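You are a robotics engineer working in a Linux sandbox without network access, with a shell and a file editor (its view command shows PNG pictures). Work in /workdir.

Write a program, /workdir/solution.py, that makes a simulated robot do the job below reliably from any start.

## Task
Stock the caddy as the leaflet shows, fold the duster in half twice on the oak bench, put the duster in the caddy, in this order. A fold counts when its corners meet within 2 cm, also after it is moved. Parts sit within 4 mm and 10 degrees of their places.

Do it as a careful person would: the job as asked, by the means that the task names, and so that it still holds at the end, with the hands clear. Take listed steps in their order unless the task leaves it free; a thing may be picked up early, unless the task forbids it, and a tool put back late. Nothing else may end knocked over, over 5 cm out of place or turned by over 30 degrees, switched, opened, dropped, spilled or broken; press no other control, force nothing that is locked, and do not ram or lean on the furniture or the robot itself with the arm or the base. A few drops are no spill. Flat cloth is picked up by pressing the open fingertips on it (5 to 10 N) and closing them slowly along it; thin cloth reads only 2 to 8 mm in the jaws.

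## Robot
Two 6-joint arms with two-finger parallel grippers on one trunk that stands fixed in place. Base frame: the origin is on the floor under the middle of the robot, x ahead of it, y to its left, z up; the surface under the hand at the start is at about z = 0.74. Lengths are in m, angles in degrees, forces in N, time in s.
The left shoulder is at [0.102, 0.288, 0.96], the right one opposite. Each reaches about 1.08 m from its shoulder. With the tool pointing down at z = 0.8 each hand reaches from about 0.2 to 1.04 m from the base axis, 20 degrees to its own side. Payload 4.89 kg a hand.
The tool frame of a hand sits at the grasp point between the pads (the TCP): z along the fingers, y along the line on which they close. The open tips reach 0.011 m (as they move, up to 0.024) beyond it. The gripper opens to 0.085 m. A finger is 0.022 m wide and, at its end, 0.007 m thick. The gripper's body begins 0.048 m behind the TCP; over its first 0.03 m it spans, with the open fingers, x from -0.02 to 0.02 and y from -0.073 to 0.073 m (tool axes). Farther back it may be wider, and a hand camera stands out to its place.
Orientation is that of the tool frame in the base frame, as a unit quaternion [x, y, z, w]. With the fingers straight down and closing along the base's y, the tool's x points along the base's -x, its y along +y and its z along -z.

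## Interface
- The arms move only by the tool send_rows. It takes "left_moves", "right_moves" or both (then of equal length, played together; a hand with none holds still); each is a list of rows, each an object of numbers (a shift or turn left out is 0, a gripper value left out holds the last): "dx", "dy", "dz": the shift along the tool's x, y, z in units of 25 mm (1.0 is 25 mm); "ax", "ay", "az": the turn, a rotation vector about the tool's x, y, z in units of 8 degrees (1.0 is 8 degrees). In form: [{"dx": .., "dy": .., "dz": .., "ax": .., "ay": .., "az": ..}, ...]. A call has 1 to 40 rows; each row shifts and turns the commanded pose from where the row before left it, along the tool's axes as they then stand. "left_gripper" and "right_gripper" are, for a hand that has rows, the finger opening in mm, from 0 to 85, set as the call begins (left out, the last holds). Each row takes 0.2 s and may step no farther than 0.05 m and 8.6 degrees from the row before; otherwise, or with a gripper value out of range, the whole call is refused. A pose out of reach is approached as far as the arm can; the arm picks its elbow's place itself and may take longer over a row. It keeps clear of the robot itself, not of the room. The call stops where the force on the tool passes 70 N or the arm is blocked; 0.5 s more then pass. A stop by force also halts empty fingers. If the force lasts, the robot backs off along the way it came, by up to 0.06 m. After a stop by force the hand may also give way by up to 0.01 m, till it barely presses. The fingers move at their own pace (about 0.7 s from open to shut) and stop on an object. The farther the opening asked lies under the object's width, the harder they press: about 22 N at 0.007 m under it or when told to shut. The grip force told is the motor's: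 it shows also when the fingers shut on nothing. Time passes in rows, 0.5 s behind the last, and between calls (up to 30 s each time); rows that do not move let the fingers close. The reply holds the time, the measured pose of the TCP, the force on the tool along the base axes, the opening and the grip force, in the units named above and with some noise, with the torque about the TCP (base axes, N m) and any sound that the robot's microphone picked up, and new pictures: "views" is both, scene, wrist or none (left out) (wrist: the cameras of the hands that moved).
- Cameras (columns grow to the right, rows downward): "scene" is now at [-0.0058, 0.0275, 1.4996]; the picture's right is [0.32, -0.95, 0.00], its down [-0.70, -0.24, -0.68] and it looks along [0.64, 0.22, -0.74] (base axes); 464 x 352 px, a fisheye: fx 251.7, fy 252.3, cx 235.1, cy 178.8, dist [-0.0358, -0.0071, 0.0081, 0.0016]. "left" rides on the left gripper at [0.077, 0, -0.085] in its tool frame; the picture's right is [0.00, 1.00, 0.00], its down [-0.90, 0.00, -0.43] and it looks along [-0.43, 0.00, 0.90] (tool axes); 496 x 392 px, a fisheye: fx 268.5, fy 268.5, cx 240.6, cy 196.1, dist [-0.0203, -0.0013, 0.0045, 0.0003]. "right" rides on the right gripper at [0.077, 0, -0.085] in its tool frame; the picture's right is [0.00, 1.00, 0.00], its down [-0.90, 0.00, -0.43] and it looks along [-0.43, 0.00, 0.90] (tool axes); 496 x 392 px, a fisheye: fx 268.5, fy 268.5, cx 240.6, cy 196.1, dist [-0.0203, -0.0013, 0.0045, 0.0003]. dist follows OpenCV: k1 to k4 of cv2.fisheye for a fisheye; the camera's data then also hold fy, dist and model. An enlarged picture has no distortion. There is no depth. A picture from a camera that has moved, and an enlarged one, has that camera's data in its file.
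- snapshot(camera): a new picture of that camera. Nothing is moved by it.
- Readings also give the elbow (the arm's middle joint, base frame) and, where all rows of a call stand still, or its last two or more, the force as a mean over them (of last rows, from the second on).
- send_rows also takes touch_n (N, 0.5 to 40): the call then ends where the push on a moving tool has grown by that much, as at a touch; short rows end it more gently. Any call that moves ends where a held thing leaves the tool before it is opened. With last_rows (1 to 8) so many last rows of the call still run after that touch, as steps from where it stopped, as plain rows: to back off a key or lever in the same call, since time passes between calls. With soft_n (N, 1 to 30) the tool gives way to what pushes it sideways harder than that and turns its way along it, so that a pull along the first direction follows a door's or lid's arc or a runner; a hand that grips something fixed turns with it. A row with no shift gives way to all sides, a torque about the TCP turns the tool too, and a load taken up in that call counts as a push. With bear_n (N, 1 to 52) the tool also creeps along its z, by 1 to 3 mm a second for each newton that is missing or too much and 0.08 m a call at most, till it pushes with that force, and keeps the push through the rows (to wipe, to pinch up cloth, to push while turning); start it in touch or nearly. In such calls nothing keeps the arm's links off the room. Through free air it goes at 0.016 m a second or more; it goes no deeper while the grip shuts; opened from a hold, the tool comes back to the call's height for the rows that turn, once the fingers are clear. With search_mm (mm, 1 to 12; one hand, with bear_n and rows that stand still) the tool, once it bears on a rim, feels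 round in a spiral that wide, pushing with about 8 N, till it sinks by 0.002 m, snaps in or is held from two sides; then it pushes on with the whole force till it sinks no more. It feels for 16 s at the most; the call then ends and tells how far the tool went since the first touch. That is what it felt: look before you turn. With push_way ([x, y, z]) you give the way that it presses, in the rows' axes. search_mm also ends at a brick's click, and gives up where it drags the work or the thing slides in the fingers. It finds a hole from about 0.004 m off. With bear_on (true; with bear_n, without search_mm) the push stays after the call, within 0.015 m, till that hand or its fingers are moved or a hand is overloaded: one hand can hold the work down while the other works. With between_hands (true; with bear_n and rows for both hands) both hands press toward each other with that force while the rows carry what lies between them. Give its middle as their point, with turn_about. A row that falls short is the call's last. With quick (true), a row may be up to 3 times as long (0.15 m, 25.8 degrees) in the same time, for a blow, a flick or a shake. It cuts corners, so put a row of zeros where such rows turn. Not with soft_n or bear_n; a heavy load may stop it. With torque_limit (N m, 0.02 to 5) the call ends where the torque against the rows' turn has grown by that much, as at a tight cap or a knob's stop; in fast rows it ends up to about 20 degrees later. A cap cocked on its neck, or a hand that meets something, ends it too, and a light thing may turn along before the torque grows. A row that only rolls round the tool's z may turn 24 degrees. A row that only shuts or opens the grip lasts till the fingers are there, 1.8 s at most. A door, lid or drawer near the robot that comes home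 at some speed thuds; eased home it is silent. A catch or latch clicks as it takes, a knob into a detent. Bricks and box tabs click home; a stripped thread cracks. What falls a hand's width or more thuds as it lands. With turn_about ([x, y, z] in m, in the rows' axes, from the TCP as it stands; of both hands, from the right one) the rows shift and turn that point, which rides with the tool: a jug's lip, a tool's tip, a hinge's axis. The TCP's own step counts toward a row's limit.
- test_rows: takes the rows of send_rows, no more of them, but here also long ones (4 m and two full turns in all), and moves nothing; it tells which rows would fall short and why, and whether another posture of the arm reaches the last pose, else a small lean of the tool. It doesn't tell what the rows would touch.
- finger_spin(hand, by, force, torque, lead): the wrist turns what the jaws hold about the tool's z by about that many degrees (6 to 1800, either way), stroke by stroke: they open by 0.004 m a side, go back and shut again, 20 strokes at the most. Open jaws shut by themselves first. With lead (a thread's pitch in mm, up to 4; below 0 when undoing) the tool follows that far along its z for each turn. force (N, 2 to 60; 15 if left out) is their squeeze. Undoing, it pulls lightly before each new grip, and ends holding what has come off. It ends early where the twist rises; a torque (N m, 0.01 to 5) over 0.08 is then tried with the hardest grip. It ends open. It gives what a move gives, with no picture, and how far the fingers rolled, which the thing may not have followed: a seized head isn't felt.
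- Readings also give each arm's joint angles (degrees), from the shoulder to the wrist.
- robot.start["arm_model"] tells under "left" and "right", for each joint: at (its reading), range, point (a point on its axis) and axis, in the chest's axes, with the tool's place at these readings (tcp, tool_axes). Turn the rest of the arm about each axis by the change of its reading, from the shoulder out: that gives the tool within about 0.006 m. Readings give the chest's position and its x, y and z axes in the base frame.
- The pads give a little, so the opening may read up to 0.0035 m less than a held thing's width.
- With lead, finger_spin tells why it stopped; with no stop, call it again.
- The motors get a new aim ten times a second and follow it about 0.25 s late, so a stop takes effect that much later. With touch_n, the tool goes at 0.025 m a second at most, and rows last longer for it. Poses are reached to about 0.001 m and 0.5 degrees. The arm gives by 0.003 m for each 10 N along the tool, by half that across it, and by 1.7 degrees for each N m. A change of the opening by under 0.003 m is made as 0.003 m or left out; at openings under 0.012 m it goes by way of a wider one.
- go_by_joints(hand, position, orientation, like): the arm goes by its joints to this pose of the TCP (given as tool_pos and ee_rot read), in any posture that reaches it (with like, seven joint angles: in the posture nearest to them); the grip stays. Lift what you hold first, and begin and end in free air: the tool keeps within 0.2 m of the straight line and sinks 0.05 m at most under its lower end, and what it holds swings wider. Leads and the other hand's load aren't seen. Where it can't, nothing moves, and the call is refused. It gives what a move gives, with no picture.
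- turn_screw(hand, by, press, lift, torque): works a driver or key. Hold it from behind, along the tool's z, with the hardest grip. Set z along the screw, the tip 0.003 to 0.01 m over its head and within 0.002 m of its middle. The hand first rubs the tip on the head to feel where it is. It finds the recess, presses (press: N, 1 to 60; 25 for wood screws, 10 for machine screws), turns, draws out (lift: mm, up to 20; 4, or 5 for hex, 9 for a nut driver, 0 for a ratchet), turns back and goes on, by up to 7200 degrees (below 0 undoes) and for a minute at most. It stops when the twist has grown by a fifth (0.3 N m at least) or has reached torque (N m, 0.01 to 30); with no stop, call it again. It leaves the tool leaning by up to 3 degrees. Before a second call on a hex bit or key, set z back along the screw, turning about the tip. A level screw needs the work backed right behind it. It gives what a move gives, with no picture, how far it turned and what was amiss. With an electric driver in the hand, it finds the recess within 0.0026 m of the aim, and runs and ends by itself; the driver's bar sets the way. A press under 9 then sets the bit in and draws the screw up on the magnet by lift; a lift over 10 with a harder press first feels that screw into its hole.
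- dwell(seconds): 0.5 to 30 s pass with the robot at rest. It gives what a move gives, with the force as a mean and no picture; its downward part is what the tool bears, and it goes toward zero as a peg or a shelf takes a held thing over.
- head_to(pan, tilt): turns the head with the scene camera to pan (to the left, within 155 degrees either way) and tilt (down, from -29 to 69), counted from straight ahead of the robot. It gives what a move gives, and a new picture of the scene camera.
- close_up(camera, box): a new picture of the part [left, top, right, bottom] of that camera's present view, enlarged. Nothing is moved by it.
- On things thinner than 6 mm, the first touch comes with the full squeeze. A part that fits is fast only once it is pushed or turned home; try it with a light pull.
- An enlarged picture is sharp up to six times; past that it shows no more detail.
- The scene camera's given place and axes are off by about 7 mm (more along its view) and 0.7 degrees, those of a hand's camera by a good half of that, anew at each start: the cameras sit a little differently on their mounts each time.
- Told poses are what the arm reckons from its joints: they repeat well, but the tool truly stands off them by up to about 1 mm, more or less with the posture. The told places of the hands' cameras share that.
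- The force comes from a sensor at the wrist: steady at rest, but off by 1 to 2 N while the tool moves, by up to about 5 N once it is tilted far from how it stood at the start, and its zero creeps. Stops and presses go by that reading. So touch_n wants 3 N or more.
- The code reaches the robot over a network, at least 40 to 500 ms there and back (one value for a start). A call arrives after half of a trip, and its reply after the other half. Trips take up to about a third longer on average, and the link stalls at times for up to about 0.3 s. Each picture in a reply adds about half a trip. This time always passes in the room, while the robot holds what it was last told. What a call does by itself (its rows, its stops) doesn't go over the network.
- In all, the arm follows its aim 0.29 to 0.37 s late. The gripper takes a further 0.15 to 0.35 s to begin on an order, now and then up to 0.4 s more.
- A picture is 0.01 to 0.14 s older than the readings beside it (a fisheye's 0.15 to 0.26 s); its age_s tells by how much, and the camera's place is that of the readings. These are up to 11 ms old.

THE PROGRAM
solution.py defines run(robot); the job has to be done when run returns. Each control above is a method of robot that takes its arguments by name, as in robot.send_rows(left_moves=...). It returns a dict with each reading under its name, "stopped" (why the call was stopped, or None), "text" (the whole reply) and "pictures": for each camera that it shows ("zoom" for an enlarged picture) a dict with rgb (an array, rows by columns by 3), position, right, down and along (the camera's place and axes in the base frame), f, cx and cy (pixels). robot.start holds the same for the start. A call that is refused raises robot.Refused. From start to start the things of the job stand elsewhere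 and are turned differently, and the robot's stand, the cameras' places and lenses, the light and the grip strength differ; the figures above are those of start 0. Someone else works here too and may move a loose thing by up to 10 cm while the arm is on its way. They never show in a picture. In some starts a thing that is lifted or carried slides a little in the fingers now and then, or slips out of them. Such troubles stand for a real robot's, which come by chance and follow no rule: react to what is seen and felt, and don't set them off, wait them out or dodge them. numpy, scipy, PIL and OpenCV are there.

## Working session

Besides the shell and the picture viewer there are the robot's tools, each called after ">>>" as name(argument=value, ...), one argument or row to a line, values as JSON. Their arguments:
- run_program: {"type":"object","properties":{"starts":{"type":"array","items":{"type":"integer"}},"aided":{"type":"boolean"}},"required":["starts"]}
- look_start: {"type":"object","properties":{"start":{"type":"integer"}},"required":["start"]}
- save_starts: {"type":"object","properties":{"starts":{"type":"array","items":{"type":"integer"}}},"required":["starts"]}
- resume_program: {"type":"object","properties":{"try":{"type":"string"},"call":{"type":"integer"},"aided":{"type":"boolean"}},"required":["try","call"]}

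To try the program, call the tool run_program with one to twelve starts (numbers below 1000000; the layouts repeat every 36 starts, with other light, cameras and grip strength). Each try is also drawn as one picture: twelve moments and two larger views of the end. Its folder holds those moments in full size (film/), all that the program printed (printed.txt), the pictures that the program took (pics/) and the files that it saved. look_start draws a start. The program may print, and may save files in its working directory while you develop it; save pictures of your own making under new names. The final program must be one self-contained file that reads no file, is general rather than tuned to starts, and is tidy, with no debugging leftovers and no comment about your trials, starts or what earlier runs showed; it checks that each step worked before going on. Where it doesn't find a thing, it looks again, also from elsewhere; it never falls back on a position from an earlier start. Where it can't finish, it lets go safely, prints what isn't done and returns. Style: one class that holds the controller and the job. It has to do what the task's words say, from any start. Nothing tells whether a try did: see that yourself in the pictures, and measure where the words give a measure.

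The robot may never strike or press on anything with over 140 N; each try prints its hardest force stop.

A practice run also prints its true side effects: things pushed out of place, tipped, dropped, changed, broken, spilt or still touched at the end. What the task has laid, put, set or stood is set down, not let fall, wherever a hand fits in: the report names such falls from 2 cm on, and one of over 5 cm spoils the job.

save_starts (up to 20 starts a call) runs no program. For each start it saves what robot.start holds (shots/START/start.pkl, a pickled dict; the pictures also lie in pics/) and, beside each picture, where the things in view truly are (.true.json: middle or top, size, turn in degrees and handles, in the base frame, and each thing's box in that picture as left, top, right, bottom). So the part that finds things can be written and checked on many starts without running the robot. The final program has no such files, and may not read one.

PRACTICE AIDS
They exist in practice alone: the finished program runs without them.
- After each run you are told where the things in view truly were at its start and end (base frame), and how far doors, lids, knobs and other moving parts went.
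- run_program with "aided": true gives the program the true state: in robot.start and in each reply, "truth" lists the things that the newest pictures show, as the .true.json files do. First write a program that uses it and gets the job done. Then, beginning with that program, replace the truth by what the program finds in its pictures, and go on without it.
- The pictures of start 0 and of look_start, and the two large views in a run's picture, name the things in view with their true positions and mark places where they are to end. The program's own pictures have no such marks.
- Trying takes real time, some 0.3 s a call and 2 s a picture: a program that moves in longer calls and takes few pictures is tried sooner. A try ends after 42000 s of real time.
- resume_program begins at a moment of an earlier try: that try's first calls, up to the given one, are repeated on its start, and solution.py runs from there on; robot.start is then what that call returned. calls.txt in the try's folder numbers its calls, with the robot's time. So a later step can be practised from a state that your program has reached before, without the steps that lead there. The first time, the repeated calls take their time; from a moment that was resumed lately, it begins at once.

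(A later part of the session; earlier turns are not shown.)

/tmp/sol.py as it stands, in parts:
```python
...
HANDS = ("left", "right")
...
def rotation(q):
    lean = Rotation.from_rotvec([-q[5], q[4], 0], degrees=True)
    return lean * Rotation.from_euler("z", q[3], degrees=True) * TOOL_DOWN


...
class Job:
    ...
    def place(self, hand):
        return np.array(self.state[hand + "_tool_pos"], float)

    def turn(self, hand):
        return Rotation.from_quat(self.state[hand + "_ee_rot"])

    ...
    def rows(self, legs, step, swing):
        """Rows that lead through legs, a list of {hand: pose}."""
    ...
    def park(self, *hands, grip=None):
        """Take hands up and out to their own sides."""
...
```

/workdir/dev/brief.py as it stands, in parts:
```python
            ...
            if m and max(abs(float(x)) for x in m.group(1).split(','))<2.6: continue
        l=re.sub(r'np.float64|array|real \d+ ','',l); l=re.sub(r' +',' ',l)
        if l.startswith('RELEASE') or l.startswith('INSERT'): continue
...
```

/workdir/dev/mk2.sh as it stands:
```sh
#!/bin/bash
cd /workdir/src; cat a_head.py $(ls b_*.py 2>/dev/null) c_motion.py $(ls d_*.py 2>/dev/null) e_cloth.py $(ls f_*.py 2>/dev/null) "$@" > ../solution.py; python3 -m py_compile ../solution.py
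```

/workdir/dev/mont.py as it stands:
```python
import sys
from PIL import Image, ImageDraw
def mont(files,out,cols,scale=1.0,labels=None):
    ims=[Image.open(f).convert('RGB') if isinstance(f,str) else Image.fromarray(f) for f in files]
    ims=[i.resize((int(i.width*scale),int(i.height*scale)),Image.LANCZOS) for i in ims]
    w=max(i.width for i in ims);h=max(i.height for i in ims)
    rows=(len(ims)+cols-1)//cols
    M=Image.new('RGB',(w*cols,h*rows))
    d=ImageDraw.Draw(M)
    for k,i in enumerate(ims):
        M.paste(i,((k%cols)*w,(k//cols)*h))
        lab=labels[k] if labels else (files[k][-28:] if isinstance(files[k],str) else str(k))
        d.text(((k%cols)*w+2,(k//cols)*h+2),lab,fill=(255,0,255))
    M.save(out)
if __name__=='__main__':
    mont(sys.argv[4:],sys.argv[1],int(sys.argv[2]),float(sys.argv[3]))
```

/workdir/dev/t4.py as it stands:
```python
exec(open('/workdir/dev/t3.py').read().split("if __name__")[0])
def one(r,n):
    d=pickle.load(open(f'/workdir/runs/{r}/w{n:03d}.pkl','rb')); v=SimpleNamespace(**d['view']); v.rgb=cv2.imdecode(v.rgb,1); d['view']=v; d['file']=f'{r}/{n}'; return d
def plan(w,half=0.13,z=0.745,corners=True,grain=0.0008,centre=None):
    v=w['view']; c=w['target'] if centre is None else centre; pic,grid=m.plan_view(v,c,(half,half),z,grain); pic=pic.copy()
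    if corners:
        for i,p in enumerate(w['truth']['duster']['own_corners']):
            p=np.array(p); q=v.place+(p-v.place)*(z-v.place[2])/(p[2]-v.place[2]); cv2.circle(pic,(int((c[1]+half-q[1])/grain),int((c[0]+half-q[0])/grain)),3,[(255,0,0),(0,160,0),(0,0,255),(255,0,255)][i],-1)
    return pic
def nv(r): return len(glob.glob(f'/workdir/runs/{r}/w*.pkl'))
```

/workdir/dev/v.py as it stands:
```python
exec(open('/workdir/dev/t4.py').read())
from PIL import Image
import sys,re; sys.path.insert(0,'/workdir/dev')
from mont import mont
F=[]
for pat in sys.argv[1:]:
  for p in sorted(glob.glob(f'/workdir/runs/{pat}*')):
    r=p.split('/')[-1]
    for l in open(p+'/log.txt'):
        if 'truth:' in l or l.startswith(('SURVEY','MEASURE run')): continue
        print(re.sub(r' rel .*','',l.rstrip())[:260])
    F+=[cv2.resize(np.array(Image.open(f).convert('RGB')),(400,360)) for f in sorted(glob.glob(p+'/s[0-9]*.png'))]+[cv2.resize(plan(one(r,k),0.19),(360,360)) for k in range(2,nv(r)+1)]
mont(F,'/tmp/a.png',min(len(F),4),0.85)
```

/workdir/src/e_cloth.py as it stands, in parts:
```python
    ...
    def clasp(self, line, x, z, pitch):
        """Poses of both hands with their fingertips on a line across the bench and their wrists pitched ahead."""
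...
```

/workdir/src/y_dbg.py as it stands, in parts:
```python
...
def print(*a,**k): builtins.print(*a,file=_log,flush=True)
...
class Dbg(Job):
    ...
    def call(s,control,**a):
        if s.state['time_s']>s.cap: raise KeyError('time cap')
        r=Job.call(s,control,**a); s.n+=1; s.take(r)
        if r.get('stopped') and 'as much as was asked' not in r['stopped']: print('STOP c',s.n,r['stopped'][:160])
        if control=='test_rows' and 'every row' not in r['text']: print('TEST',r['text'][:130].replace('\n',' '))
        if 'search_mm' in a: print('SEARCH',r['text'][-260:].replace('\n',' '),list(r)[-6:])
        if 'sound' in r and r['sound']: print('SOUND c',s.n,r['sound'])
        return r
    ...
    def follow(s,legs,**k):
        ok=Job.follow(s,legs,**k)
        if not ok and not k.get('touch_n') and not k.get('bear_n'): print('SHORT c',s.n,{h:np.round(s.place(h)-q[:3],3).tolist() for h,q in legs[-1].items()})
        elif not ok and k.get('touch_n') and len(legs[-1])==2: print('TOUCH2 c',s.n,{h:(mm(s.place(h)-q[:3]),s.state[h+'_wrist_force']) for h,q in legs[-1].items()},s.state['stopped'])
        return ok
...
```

```bash
cd /workdir && python dev/v.py 042_
```

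```text
STATE 028_start202
SHEET edges [316.9, 315.7, 319.3, 313.9] stray 4.8 gaps [4.4, 2.6, 1.2, 6.4]
     TRUE [[149.4, -159.6, 14.0], [-159.6, -141.6, 1.0], [-139.6, 173.4, 1.0], [165.4, 152.4, 6.0]] d01,12,23,30,02,13 [310, 316, 306, 313, 441, 438] t 183 real 5 c 3 w 1
PINCH {'left': ([19.1, 147.1], 86, 2.6, 133), 'right': ([1.1, -130.5], 86, 2.6, 139)} ['left', 'right'] t 197 real 30 c 8 w 1
HANG [[10, -23, -164], [-2, -20, -168], [23, 294, -166], [38, 289, -159]] D [13, 315, 17, 313, 317, 312] c 10
HANG [[-24, -12, -164], [-21, 2, -167], [295, -2, -167], [288, -22, -159]] D [14, 316, 23, 312, 319, 310] c 12
LAID [[-19, 139, -41], [-19, 143, -32], [298, 141, -28], [294, 134, -30]] D [10, 317, 8, 313, 317, 313] c 14
MEASURE first_fold edges [158.4, 317.8, 160.5, 315.0] stray 5.4 gaps [3.5, 1.3, 0.7, 4.6]
     TRUE [[-187.6, 38.4, -10.0], [-189.6, 43.4, 0.0], [127.4, 40.4, 4.0], [123.4, 33.4, 2.0]] d01,12,23,30,02,13 [11, 317, 8, 311, 315, 313] t 228 real 100 c 20 w 2
edge 0.35861560242464363 work [0.5266 0.0126 0.74  ] c 20
JUT [0.0181 0.0213] 0.019
JAWS [[-25, 139, -16], [-27, 144, -6], [290, 141, -2], [286, 134, -4]] [ 0.3643 -0.0877  0.7464] [0.3683 0.0517 0.7461]
JAWS [[-22, 136, -18], [-20, 140, -16], [290, 141, -35], [286, 134, -37]] [ 0.3644 -0.0877  0.7786] [0.3672 0.052  0.7786]
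JAWS [[10, 134, -1], [10, 140, 1], [305, 141, -20], [304, 133, -22]] [ 0.3433 -0.0879  0.7643] [0.3436 0.053  0.7612]
FAR [-0.0308  0.0424] excess 0.0056881675195162296 bite 0.019
FAR [-0.0367  0.0306] excess -0.00020050448626496298 bite 0.019
HANG [[3, 134, -2], [4, 141, -2], [176, 143, -202], [175, 136, -202]] D [7, 264, 7, 265, 265, 264] c 40
LAID [[2, 135, -1], [2, 141, -2], [5, 161, -31], [5, 154, -33]] D [6, 35, 7, 37, 40, 34] c 42
MEASURE second_fold edges [158.7, 160.2, 178.4, 165.0] stray 16.7 gaps [4.4, 4.6, 2.9, 19.0]
     TRUE [[-28.6, 20.4, 9.0], [-26.6, 25.4, 5.0], [-46.6, 43.4, 3.0], [-45.6, 36.4, 1.0]] d01,12,23,30,02,13 [7, 27, 7, 25, 30, 22] t 281 real 232 c 48 w 5
JUT [0.0224 0.0221] 0.019
TOUCH2 c 51 {'left': ([-16.5, 1.0, -0.4], [-1.4, -0.2, -0.7]), 'right': ([-23.0, -0.9, 2.1], [0.9, -0.5, 0.0])} None
JAWS [[154, 135, 3], [156, 140, -1], [136, 158, -3], [137, 151, -5]] [ 0.344  -0.102   0.7456] [0.3502 0.04   0.7431]
JAWS [[125, 134, -34], [127, 139, -38], [107, 157, -39], [108, 150, -41]] [ 0.373  -0.1012  0.7817] [0.3719 0.0388 0.7822]
JAWS [[145, 136, -18], [149, 138, -22], [135, 154, -23], [135, 147, -25]] [ 0.3438 -0.1011  0.7666] [0.3436 0.0386 0.7673]
HANG [[18, 135, -154], [14, 140, -159], [-2, 147, -156], [-7, 141, -154]] D [8, 18, 8, 26, 23, 22] c 64
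HANG [[14, 137, -153], [10, 141, -158], [-8, 148, -154], [-11, 143, -152]] D [8, 20, 6, 26, 25, 22] c 66
LAID [[-99, 138, -42], [-110, 136, -42], [-108, 146, -42], [-111, 140, -37]] D [11, 10, 8, 13, 12, 6] c 68
MEASURE stow edges [167.0, 161.2, 159.1, 154.7] stray 10.8 gaps [3.0, 12.6, 0.5, 1.6]
     TRUE [[-53.6, -267.6, 7.0], [-64.6, -269.6, 7.0], [-62.6, -259.6, 7.0], [-64.6, -265.6, 12.0]] d01,12,23,30,02,13 [11, 10, 8, 12, 12, 6] t 336 real 399 c 74 w 6
DONE t 336 real 399 c 74 w 6
```

View /tmp/a.png

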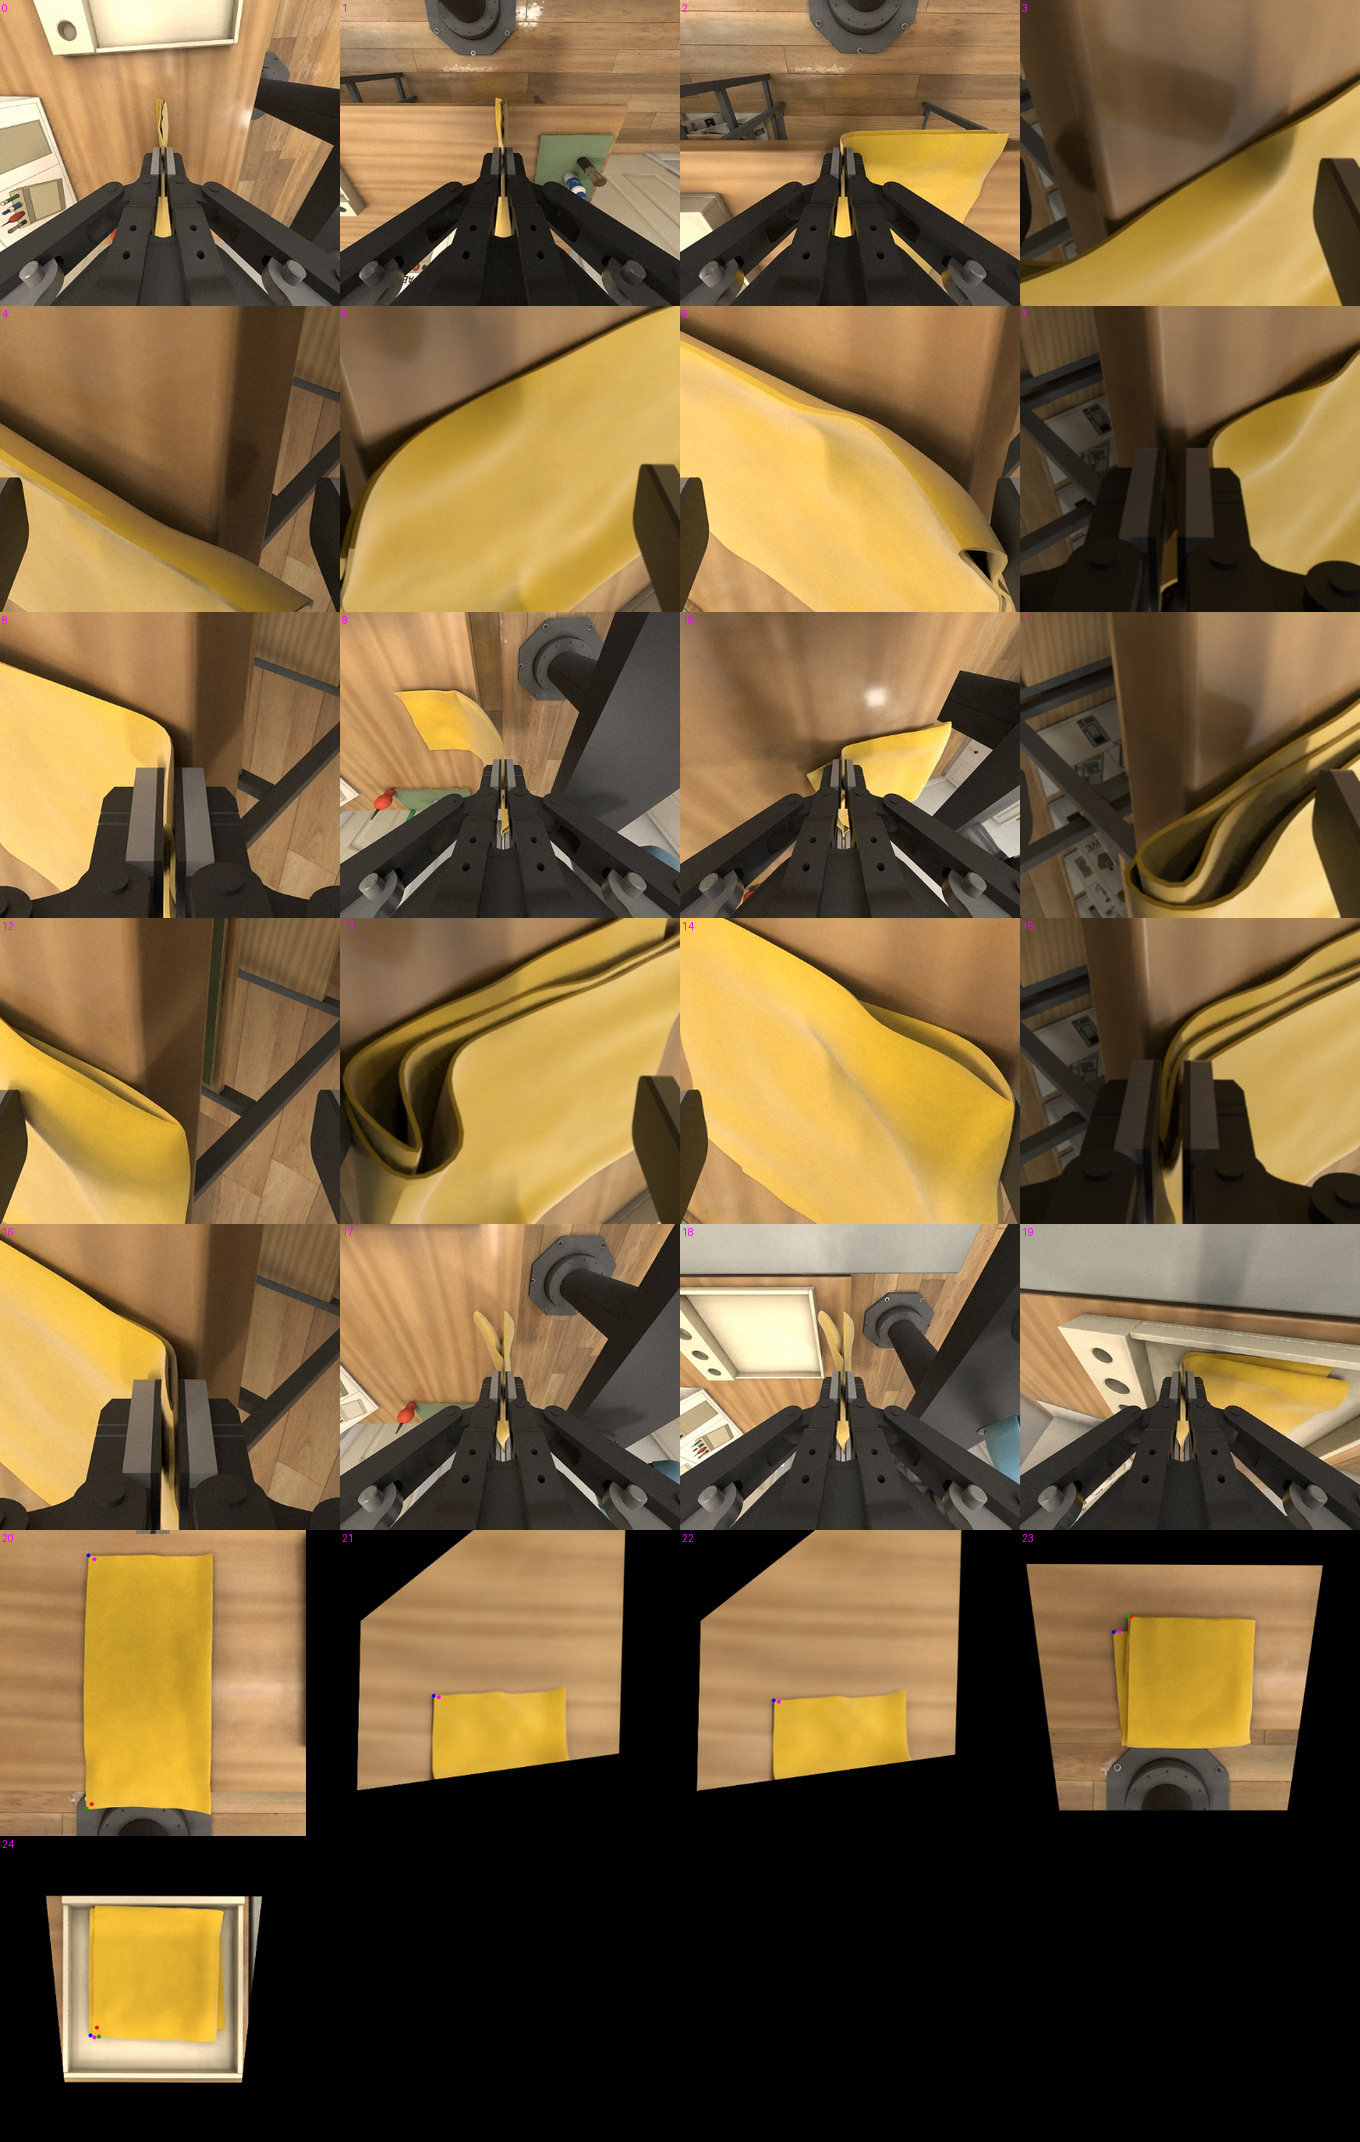

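```bash
cd /workdir
cat > src/z6.py <<'E'
def run(robot):
    global SPLAY
    s=Dbg(robot); s.cap=900
    try:
        c=[t for t in robot.start['truth'] if t['name']=='caddy' and 'centre' in t][0]['centre']
        s.edge=c[0]-0.189; s.work=np.array([s.edge+0.168,c[1]+0.335,0.74]); print('work',s.work)
        s.park('left','right',grip=0)
        for SPLAY,p in ((14,-40),(14,-35),(14,-30),(8,-40),(22,-40)):
          for dy in (-0.03,):
            line=np.array([[s.edge,s.work[1]+dy+0.064],[s.edge,s.work[1]+dy-0.064]])
            s.follow([s.clasp(line+[[0,0.1],[0,-0.1]],0,0.2,0),s.clasp(line,0,0.1,p/2),s.clasp(line,-0.008,0.02,p)])
            o=[]
            for x in np.arange(-0.01,-0.09,-0.01):
                q=s.clasp(line,x,0.005,p); t=s.call('test_rows',**{h+'_moves':r for h,r in s.rows([q],0.2,45).items()})['text']
                t0=s.state['time_s']; ok=s.follow([q],step=0.005)
                o.append((round(x*1000),[round(1000*np.linalg.norm(s.place(h)-q[h][:3]),1) for h in HANDS],[round(np.degrees((s.turn(h).inv()*rotation(q[h])).magnitude()),1) for h in HANDS],round(s.state['time_s']-t0,1)))
                if not ok: print(t[:400]); print(s.state['text'][:500]); break
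            print('RES',SPLAY,p,dy,o,s.state['left_joint angles'],s.state['right_joint angles'],s.state['left_elbow'])
            s.follow([s.clasp(line,-0.01,0.1,p/2),s.clasp(line+[[0,0.1],[0,-0.1]],0,0.2,0)])
    except Exception: print(traceback.format_exc())
E
bash dev/mk2.sh y_dbg.py z6.py
```

```text
(no output)
```

>>> run_program(
  starts=[8,13,22],
  aided=true,
)

```text
start 8: the program ran to its end; ended at 39 s after 22 calls; force stops 0; side effects: none; picture: runs/043_start8/film.png
truly, at the start (base frame, m): stubby brush middle [0.528, 0.537, 0.786], turned 50.0 degrees; air puffer middle [0.572, 0.336, 0.761], turned 5.0 degrees; cleaner bottle middle [0.675, 0.351, 0.754], turned 4.0 degrees; swab tube middle [0.49, 0.469, 0.783], turned 165.0 degrees; duster middle [0.618, 0.153, 0.762], its own corners [[0.561, 0.091, 0.752], [0.531, 0.193, 0.741], [0.643, 0.113, 0.79], [0.689, 0.073, 0.741]], 19% lying open; oak bench top [0.678, 0.13, 0.74], turned -90.0 degrees; caddy top [0.521, -0.175, 0.746], turned -90.0 degrees; cleaning job board middle [0.548, 0.465, 0.744], turned -90.0 degrees; caddy middle [0.548, -0.175, 0.755], turned -90.0 degrees; leaflet middle [0.802, 0.177, 0.873], turned -93.0 degrees
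truly, at the end (base frame, m): stubby brush middle [0.528, 0.537, 0.786], turned 50.0 degrees; air puffer middle [0.572, 0.336, 0.761], turned 5.0 degrees; cleaner bottle middle [0.675, 0.351, 0.754], turned 4.0 degrees; swab tube middle [0.49, 0.469, 0.783], turned 165.0 degrees; duster middle [0.618, 0.153, 0.762], its own corners [[0.561, 0.091, 0.752], [0.531, 0.193, 0.741], [0.643, 0.113, 0.79], [0.689, 0.073, 0.741]], 19% lying open; caddy top [0.521, -0.175, 0.746], turned -90.0 degrees; cleaning job board middle [0.548, 0.465, 0.744], turned -90.0 degrees; caddy middle [0.548, -0.175, 0.755], turned -90.0 degrees; leaflet middle [0.802, 0.177, 0.873], turned -93.0 degrees

start 13: the program ran to its end; ended at 52 s after 36 calls; force stops 0; side effects: none; picture: runs/043_start13/film.png
truly, at the start (base frame, m): stubby brush middle [0.537, 0.244, 0.786], turned -151.0 degrees; air puffer middle [0.497, 0.119, 0.761], turned -23.0 degrees; cleaner bottle middle [0.43, 0.313, 0.785], turned 53.0 degrees; swab tube middle [0.387, 0.247, 0.749], turned -93.0 degrees; duster middle [0.571, -0.045, 0.763], its own corners [[0.525, -0.095, 0.741], [0.488, -0.007, 0.741], [0.573, -0.06, 0.797], [0.589, -0.136, 0.741]], 19% lying open; oak bench top [0.678, -0.07, 0.74], turned -90.0 degrees; caddy top [0.521, -0.375, 0.746], turned -90.0 degrees; caddy middle [0.548, -0.375, 0.755], turned -90.0 degrees; cleaning job board middle [0.548, 0.265, 0.744], turned -90.0 degrees; leaflet middle [0.837, 0.036, 0.873], turned -95.0 degrees
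truly, at the end (base frame, m): stubby brush middle [0.537, 0.244, 0.786], turned -151.0 degrees; air puffer middle [0.497, 0.119, 0.761], turned -23.0 degrees; cleaner bottle middle [0.43, 0.313, 0.785], turned 53.0 degrees; swab tube middle [0.387, 0.247, 0.749], turned -93.0 degrees; duster middle [0.571, -0.045, 0.763], its own corners [[0.525, -0.095, 0.741], [0.488, -0.007, 0.741], [0.573, -0.06, 0.797], [0.589, -0.136, 0.741]], 19% lying open; oak bench top [0.678, -0.07, 0.74], turned -90.0 degrees; caddy top [0.521, -0.375, 0.746], turned -90.0 degrees; cleaning job board middle [0.548, 0.265, 0.744], turned -90.0 degrees; caddy middle [0.548, -0.375, 0.755], turned -90.0 degrees

start 22: the program ran to its end; ended at 95 s after 80 calls; force stops 0; side effects: none; picture: runs/043_start22/film.png
truly, at the start (base frame, m): stubby brush middle [0.493, 0.339, 0.786], turned 45.0 degrees; air puffer middle [0.668, 0.241, 0.795], turned -75.0 degrees; cleaner bottle middle [0.543, 0.32, 0.785], turned -101.0 degrees; swab tube middle [0.654, 0.387, 0.783], turned -114.0 degrees; duster middle [0.606, -0.007, 0.757], its own corners [[0.545, -0.045, 0.741], [0.492, 0.009, 0.744], [0.672, -0.014, 0.741], [0.618, -0.083, 0.746]], 25% lying open; oak bench top [0.678, -0.02, 0.74], turned -90.0 degrees; caddy top [0.521, -0.325, 0.746], turned -90.0 degrees; cleaning job board middle [0.548, 0.315, 0.744], turned -90.0 degrees; caddy middle [0.548, -0.325, 0.755], turned -90.0 degrees; leaflet middle [0.863, 0.05, 0.873], turned -95.0 degrees
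truly, at the end (base frame, m): stubby brush middle [0.493, 0.339, 0.786], turned 45.0 degrees; air puffer middle [0.668, 0.241, 0.795], turned -75.0 degrees; cleaner bottle middle [0.543, 0.32, 0.785], turned -101.0 degrees; swab tube middle [0.654, 0.387, 0.783], turned -114.0 degrees; duster middle [0.606, -0.007, 0.757], its own corners [[0.545, -0.045, 0.741], [0.492, 0.009, 0.744], [0.672, -0.014, 0.741], [0.618, -0.083, 0.746]], 25% lying open; oak bench top [0.678, -0.02, 0.74], turned -90.0 degrees; caddy top [0.521, -0.325, 0.746], turned -90.0 degrees; cleaning job board middle [0.548, 0.315, 0.744], turned -90.0 degrees; caddy middle [0.548, -0.325, 0.755], turned -90.0 degrees
```

```bash
cd /workdir && for r in runs/043_*; do echo $r; grep -E "^(RES|work)" $r/log.txt | sed 's/np.float64//g' | cut -c1-620; done; grep -vE "^(RES|work|   truth)" runs/043_start8/log.txt | head -30 | cut -c1-400
```

```text
runs/043_start13
work [ 0.527 -0.04   0.74 ]
RES 14 -40 -0.03 [(-10, [(8.7), (19.5)], [(0.2), (1.3)], 1.3)] [50.4, 40.5, 0.0, 139.2, 217.8, 109.0, -51.4] [28.0, 45.3, 0.0, 158.7, 244.7, 94.1, -68.5] [0.2308, 0.2033, 1.2831]
RES 14 -35 -0.03 [(-10, [(0.8), (0.5)], [(0.3), (0.3)], 1.7), (-20, [(3.4), (9.9)], [(0.6), (0.3)], 1.2)] [49.4, 38.8, 0.0, 139.5, 213.3, 105.4, -49.8] [26.8, 46.5, 0.0, 158.1, 242.1, 92.0, -68.1] [0.228, 0.2129, 1.2909]
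RES 14 -30 -0.03 [(-10, [(1.3), (1.2)], [(0.3), (0.2)], 2.5), (-20, [(1.2), (0.5)], [(0.3), (0.3)], 1.3), (-30, [(0.1), (1.7)], [(0.6), (0.4)], 1.5), (-40, [(6.3), (11.9)], [(0.1), (0.4)], 1.1)] [49.3, 34.8, 0.0, 140.1, 205.6, 102.2, -47.7] [27.0, 39.6, 0.0, 159.5, 231.7, 90.5, -67.0] [0.213, 0.2321, 1.3089]
RES 8 -40 -0.03 [(-10, [(0.5), (0.5)], [(0.3), (0.5)], 1.5), (-20, [(0.4), (0.6)], [(0.4), (0.2)], 1.5), (-30, [(0.5), (5.8)], [(0.4), (0.2)], 1.5), (-40, [(7.4), (15.8)], [(0.4), (0.2)], 1.1)] [56.5, 39.8, 0.0, 137.3, 208.7, 116.9, -43.8] [37.5, 47.5, 0.0, 156.1, 241.3, 106.2, -60.8] [0.204, 0.189, 1.2869]
RES 22 -40 -0.03 [(-10, [(67.1), (81.7)], [(12.3), (15.9)], 1.1)] [39.7, 23.3, 0.0, 142.3, 200.5, 89.2, -55.6] [13.9, 7.0, 0.0, 158.9, 194.0, 74.4, -77.2] [0.185, 0.307, 1.35]
runs/043_start22
work [0.527 0.01  0.74 ]
RES 14 -40 -0.03 [(-10, [(1.1), (0.3)], [(0.1), (0.4)], 1.8), (-20, [(0.8), (0.4)], [(0.3), (0.4)], 1.7), (-30, [(0.4), (0.4)], [(0.3), (0.3)], 1.7), (-40, [(0.5), (0.8)], [(0.5), (0.4)], 1.7), (-50, [(0.8), (0.7)], [(0.3), (0.3)], 1.7), (-60, [(0.9), (1.1)], [(0.6), (0.3)], 1.7), (-70, [(0.8), (0.5)], [(0.6), (0.5)], 1.7), (-80, [(1.0), (0.4)], [(0.3), (0.3)], 1.7)] [55.3, 44.3, 0.0, 149.3, 230.5, 112.0, -47.1] [49.9, 48.1, 0.0, 154.9, 241.2, 108.5, -51.8] [0.2231, 0.1721, 1.264]
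RES 14 -35 -0.03 [(-10, [(0.6), (0.6)], [(0.4), (0.3)], 1.9), (-20, [(0.7), (0.3)], [(0.5), (0.5)], 1.6), (-30, [(0.6), (0.4)], [(0.4), (0.4)], 1.6), (-40, [(0.7), (0.6)], [(0.2), (0.3)], 1.8), (-50, [(0.5), (0.6)], [(0.4), (0.5)], 1.6), (-60, [(0.8), (0.5)], [(0.4), (0.2)], 1.5), (-70, [(0.8), (0.8)], [(0.4), (0.3)], 1.7), (-80, [(0.4), (1.0)], [(0.4), (0.3)], 1.7)] [52.5, 38.8, 0.0, 149.8, 222.0, 107.1, -47.1] [47.2, 42.6, 0.0, 155.6, 233.0, 104.2, -51.6] [0.217, 0.204, 1.2909]
RES 14 -30 -0.03 [(-10, [(0.9), (0.6)], [(0.4), (0.3)], 1.9), (-20, [(0.6), (0.4)], [(0.4), (0.3)], 1.7), (-30, [(0.8), (0.4)], [(0.3), (0.3)], 1.5), (-40, [(0.5), (0.3)], [(0.4), (0.5)], 1.7), (-50, [(0.6), (0.6)], [(0.4), (0.3)], 1.6), (-60, [(0.6), (0.8)], [(0.4), (0.3)], 1.7), (-70, [(0.6), (0.4)], [(0.6), (0.5)], 1.7), (-80, [(0.2), (1.2)], [(0.4), (0.5)], 1.7)] [49.8, 34.9, 0.0, 150.1, 215.7, 102.7, -47.6] [43.9, 37.4, 0.0, 156.0, 225.1, 99.4, -53.0] [0.2121, 0.2299, 1.3079]
RES 8 -40 -0.03 [(-10, [(0.9), (0.4)], [(0.3), (0.2)], 1.9), (-20, [(0.6), (0.4)], [(0.3), (0.5)], 1.7), (-30, [(0.5), (0.3)], [(0.3), (0.5)], 1.7), (-40, [(0.7), (0.7)], [(0.3), (0.2)], 1.8), (-50, [(0.6), (0.7)], [(0.2), (0.3)], 1.7), (-60, [(0.5), (1.1)], [(0.4), (0.4)], 1.7), (-70, [(0.7), (0.5)], [(0.2), (0.3)], 1.7), (-80, [(0.2), (0.8)], [(0.2), (0.4)], 1.7)] [58.7, 39.7, 0.0, 146.6, 217.0, 118.0, -42.2] [54.7, 42.8, 0.0, 152.2, 227.6, 116.3, -45.8] [0.195, 0.1839, 1.287]
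RES 22 -40 -0.03 [(-10, [(0.4), (1.5)], [(0.4), (0.1)], 2.8), (-20, [(3.2), (7.7)], [(0.4), (0.1)], 1.5)] [39.4, 49.7, 0.0, 149.0, 243.4, 94.8, -60.8] [31.5, 53.6, 0.0, 154.0, 252.5, 89.4, -66.4] [0.3058, 0.2091, 1.235]
runs/043_start8
work [0.527 0.16  0.74 ]
RES 14 -40 -0.03 [(-10, [(92.4), (67.2)], [(18.4), (12.5)], 1.8)] [7.1, -7.1, 0.0, 159.5, 175.4, 78.7, -83.5] [50.0, 25.2, 0.0, 129.4, 183.5, 100.8, -46.1] [0.0071, 0.4199, 1.3821]
RES 14 -35 -0.03 [(-10, [(82.7), (65.9)], [(14.1), (11.2)], 1.6)] [7.4, -4.3, 0.0, 159.6, 177.8, 78.8, -82.8] [48.8, 23.8, 0.0, 128.6, 178.6, 97.8, -46.2] [0.027, 0.4168, 1.384]
RES 14 -30 -0.03 [(-10, [(72.6), (53.0)], [(10.6), (6.9)], 1.6)] [7.1, -2.4, 0.0, 159.5, 178.2, 78.6, -83.0] [48.5, 25.5, 0.0, 128.6, 179.9, 97.2, -46.1] [0.042, 0.415, 1.3849]
RES 8 -40 -0.03 [(-10, [(80.1), (67.3)], [(15.8), (12.5)], 1.7)] [14.9, -0.2, 0.0, 159.0, 184.2, 88.5, -76.5] [52.7, 25.0, 0.0, 125.7, 174.3, 106.4, -42.8] [0.0569, 0.4141, 1.3851]
RES 22 -40 -0.03 [(-10, [(107.4), (96.0)], [(21.9), (19.2)], 1.6)] [-3.8, -15.9, 0.0, 159.3, 160.0, 67.2, -94.1] [43.5, 19.5, 0.0, 131.4, 180.6, 87.4, -50.1] [-0.0549, 0.4049, 1.369]
SHORT c 3 {'left': [0.014, 0.001, 0.077], 'right': [0.012, -0.001, 0.055]}
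TEST left hand would fall short: row 1 (row 1: the arm would meet the robot's body; short by 0.093 m and 18.0 degrees; another posture 
SHORT c 5 {'left': [0.016, 0.001, 0.091], 'right': [0.013, -0.001, 0.066]}
left hand would fall short: row 1 (row 1: the arm would meet the robot's body; short by 0.093 m and 18.0 degrees; another posture of the arm reaches the last pose)
time_s: 13.9
left_tool_pos: [0.3492, 0.2011, 0.8549]
left_ee_rot: [0.707, 0.672, 0.047, 0.216]
left_wrist_force: [0.1, 0.4, -0.1]
left_torque: [-0.04, 0.02, -0.03]
left_grip_width: 0.0
left_gripper_force: 16.9
left_joint angles: [7.1, -7.1, 0.0, 159.5, 175.4, 78.7, -83.5]
left_elbow: [0.0071, 0.4199, 1.3821]
left hand out of reach, approached as far as the arm can: row 1 (row 1: the arm would meet the robot's body; short by 0.004 m and 1.0 degrees)
right_tool_pos: [0.3461, 0.0591, 0.8299]
right_
SHORT c 7 {'left': [0.013, -0.0, 0.067], 'right': [0.009, -0.0, 0.054]}
TEST left hand would fall short: row 1 (row 1: the arm would meet the robot's body; short by 0.083 m and 14.0 degrees; another posture 
SHORT c 9 {'left': [0.015, -0.0, 0.081], 'right': [0.01, -0.001, 0.065]}
left hand would fall short: row 1 (row 1: the arm would meet the robot's body; short by 0.083 m and 14.0 degrees; another posture of the arm reaches the last pose)
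time_s: 19.7
left_tool_pos: [0.3494, 0.2, 0.8467]
left_ee_rot: [0.705, 0.676, 0.043, 0.212]
left_wrist_force: [-0.2, 0.0, -0.1]
left_torque: [0.01, -0.03, -0.03]
left_grip_width: 0.0
left_gripper_force: 16.6
left_joint angles: [7.4, -4.3, 0.0, 159.6, 177.8, 78.8, -82.8]
left_elbow: [0.027, 0.4168, 1.384]
left hand out of reach, approached as far as the arm can: row 1 (row 1: the arm would meet the robot's body; short by 0.004 m and 1.0 degrees)
```

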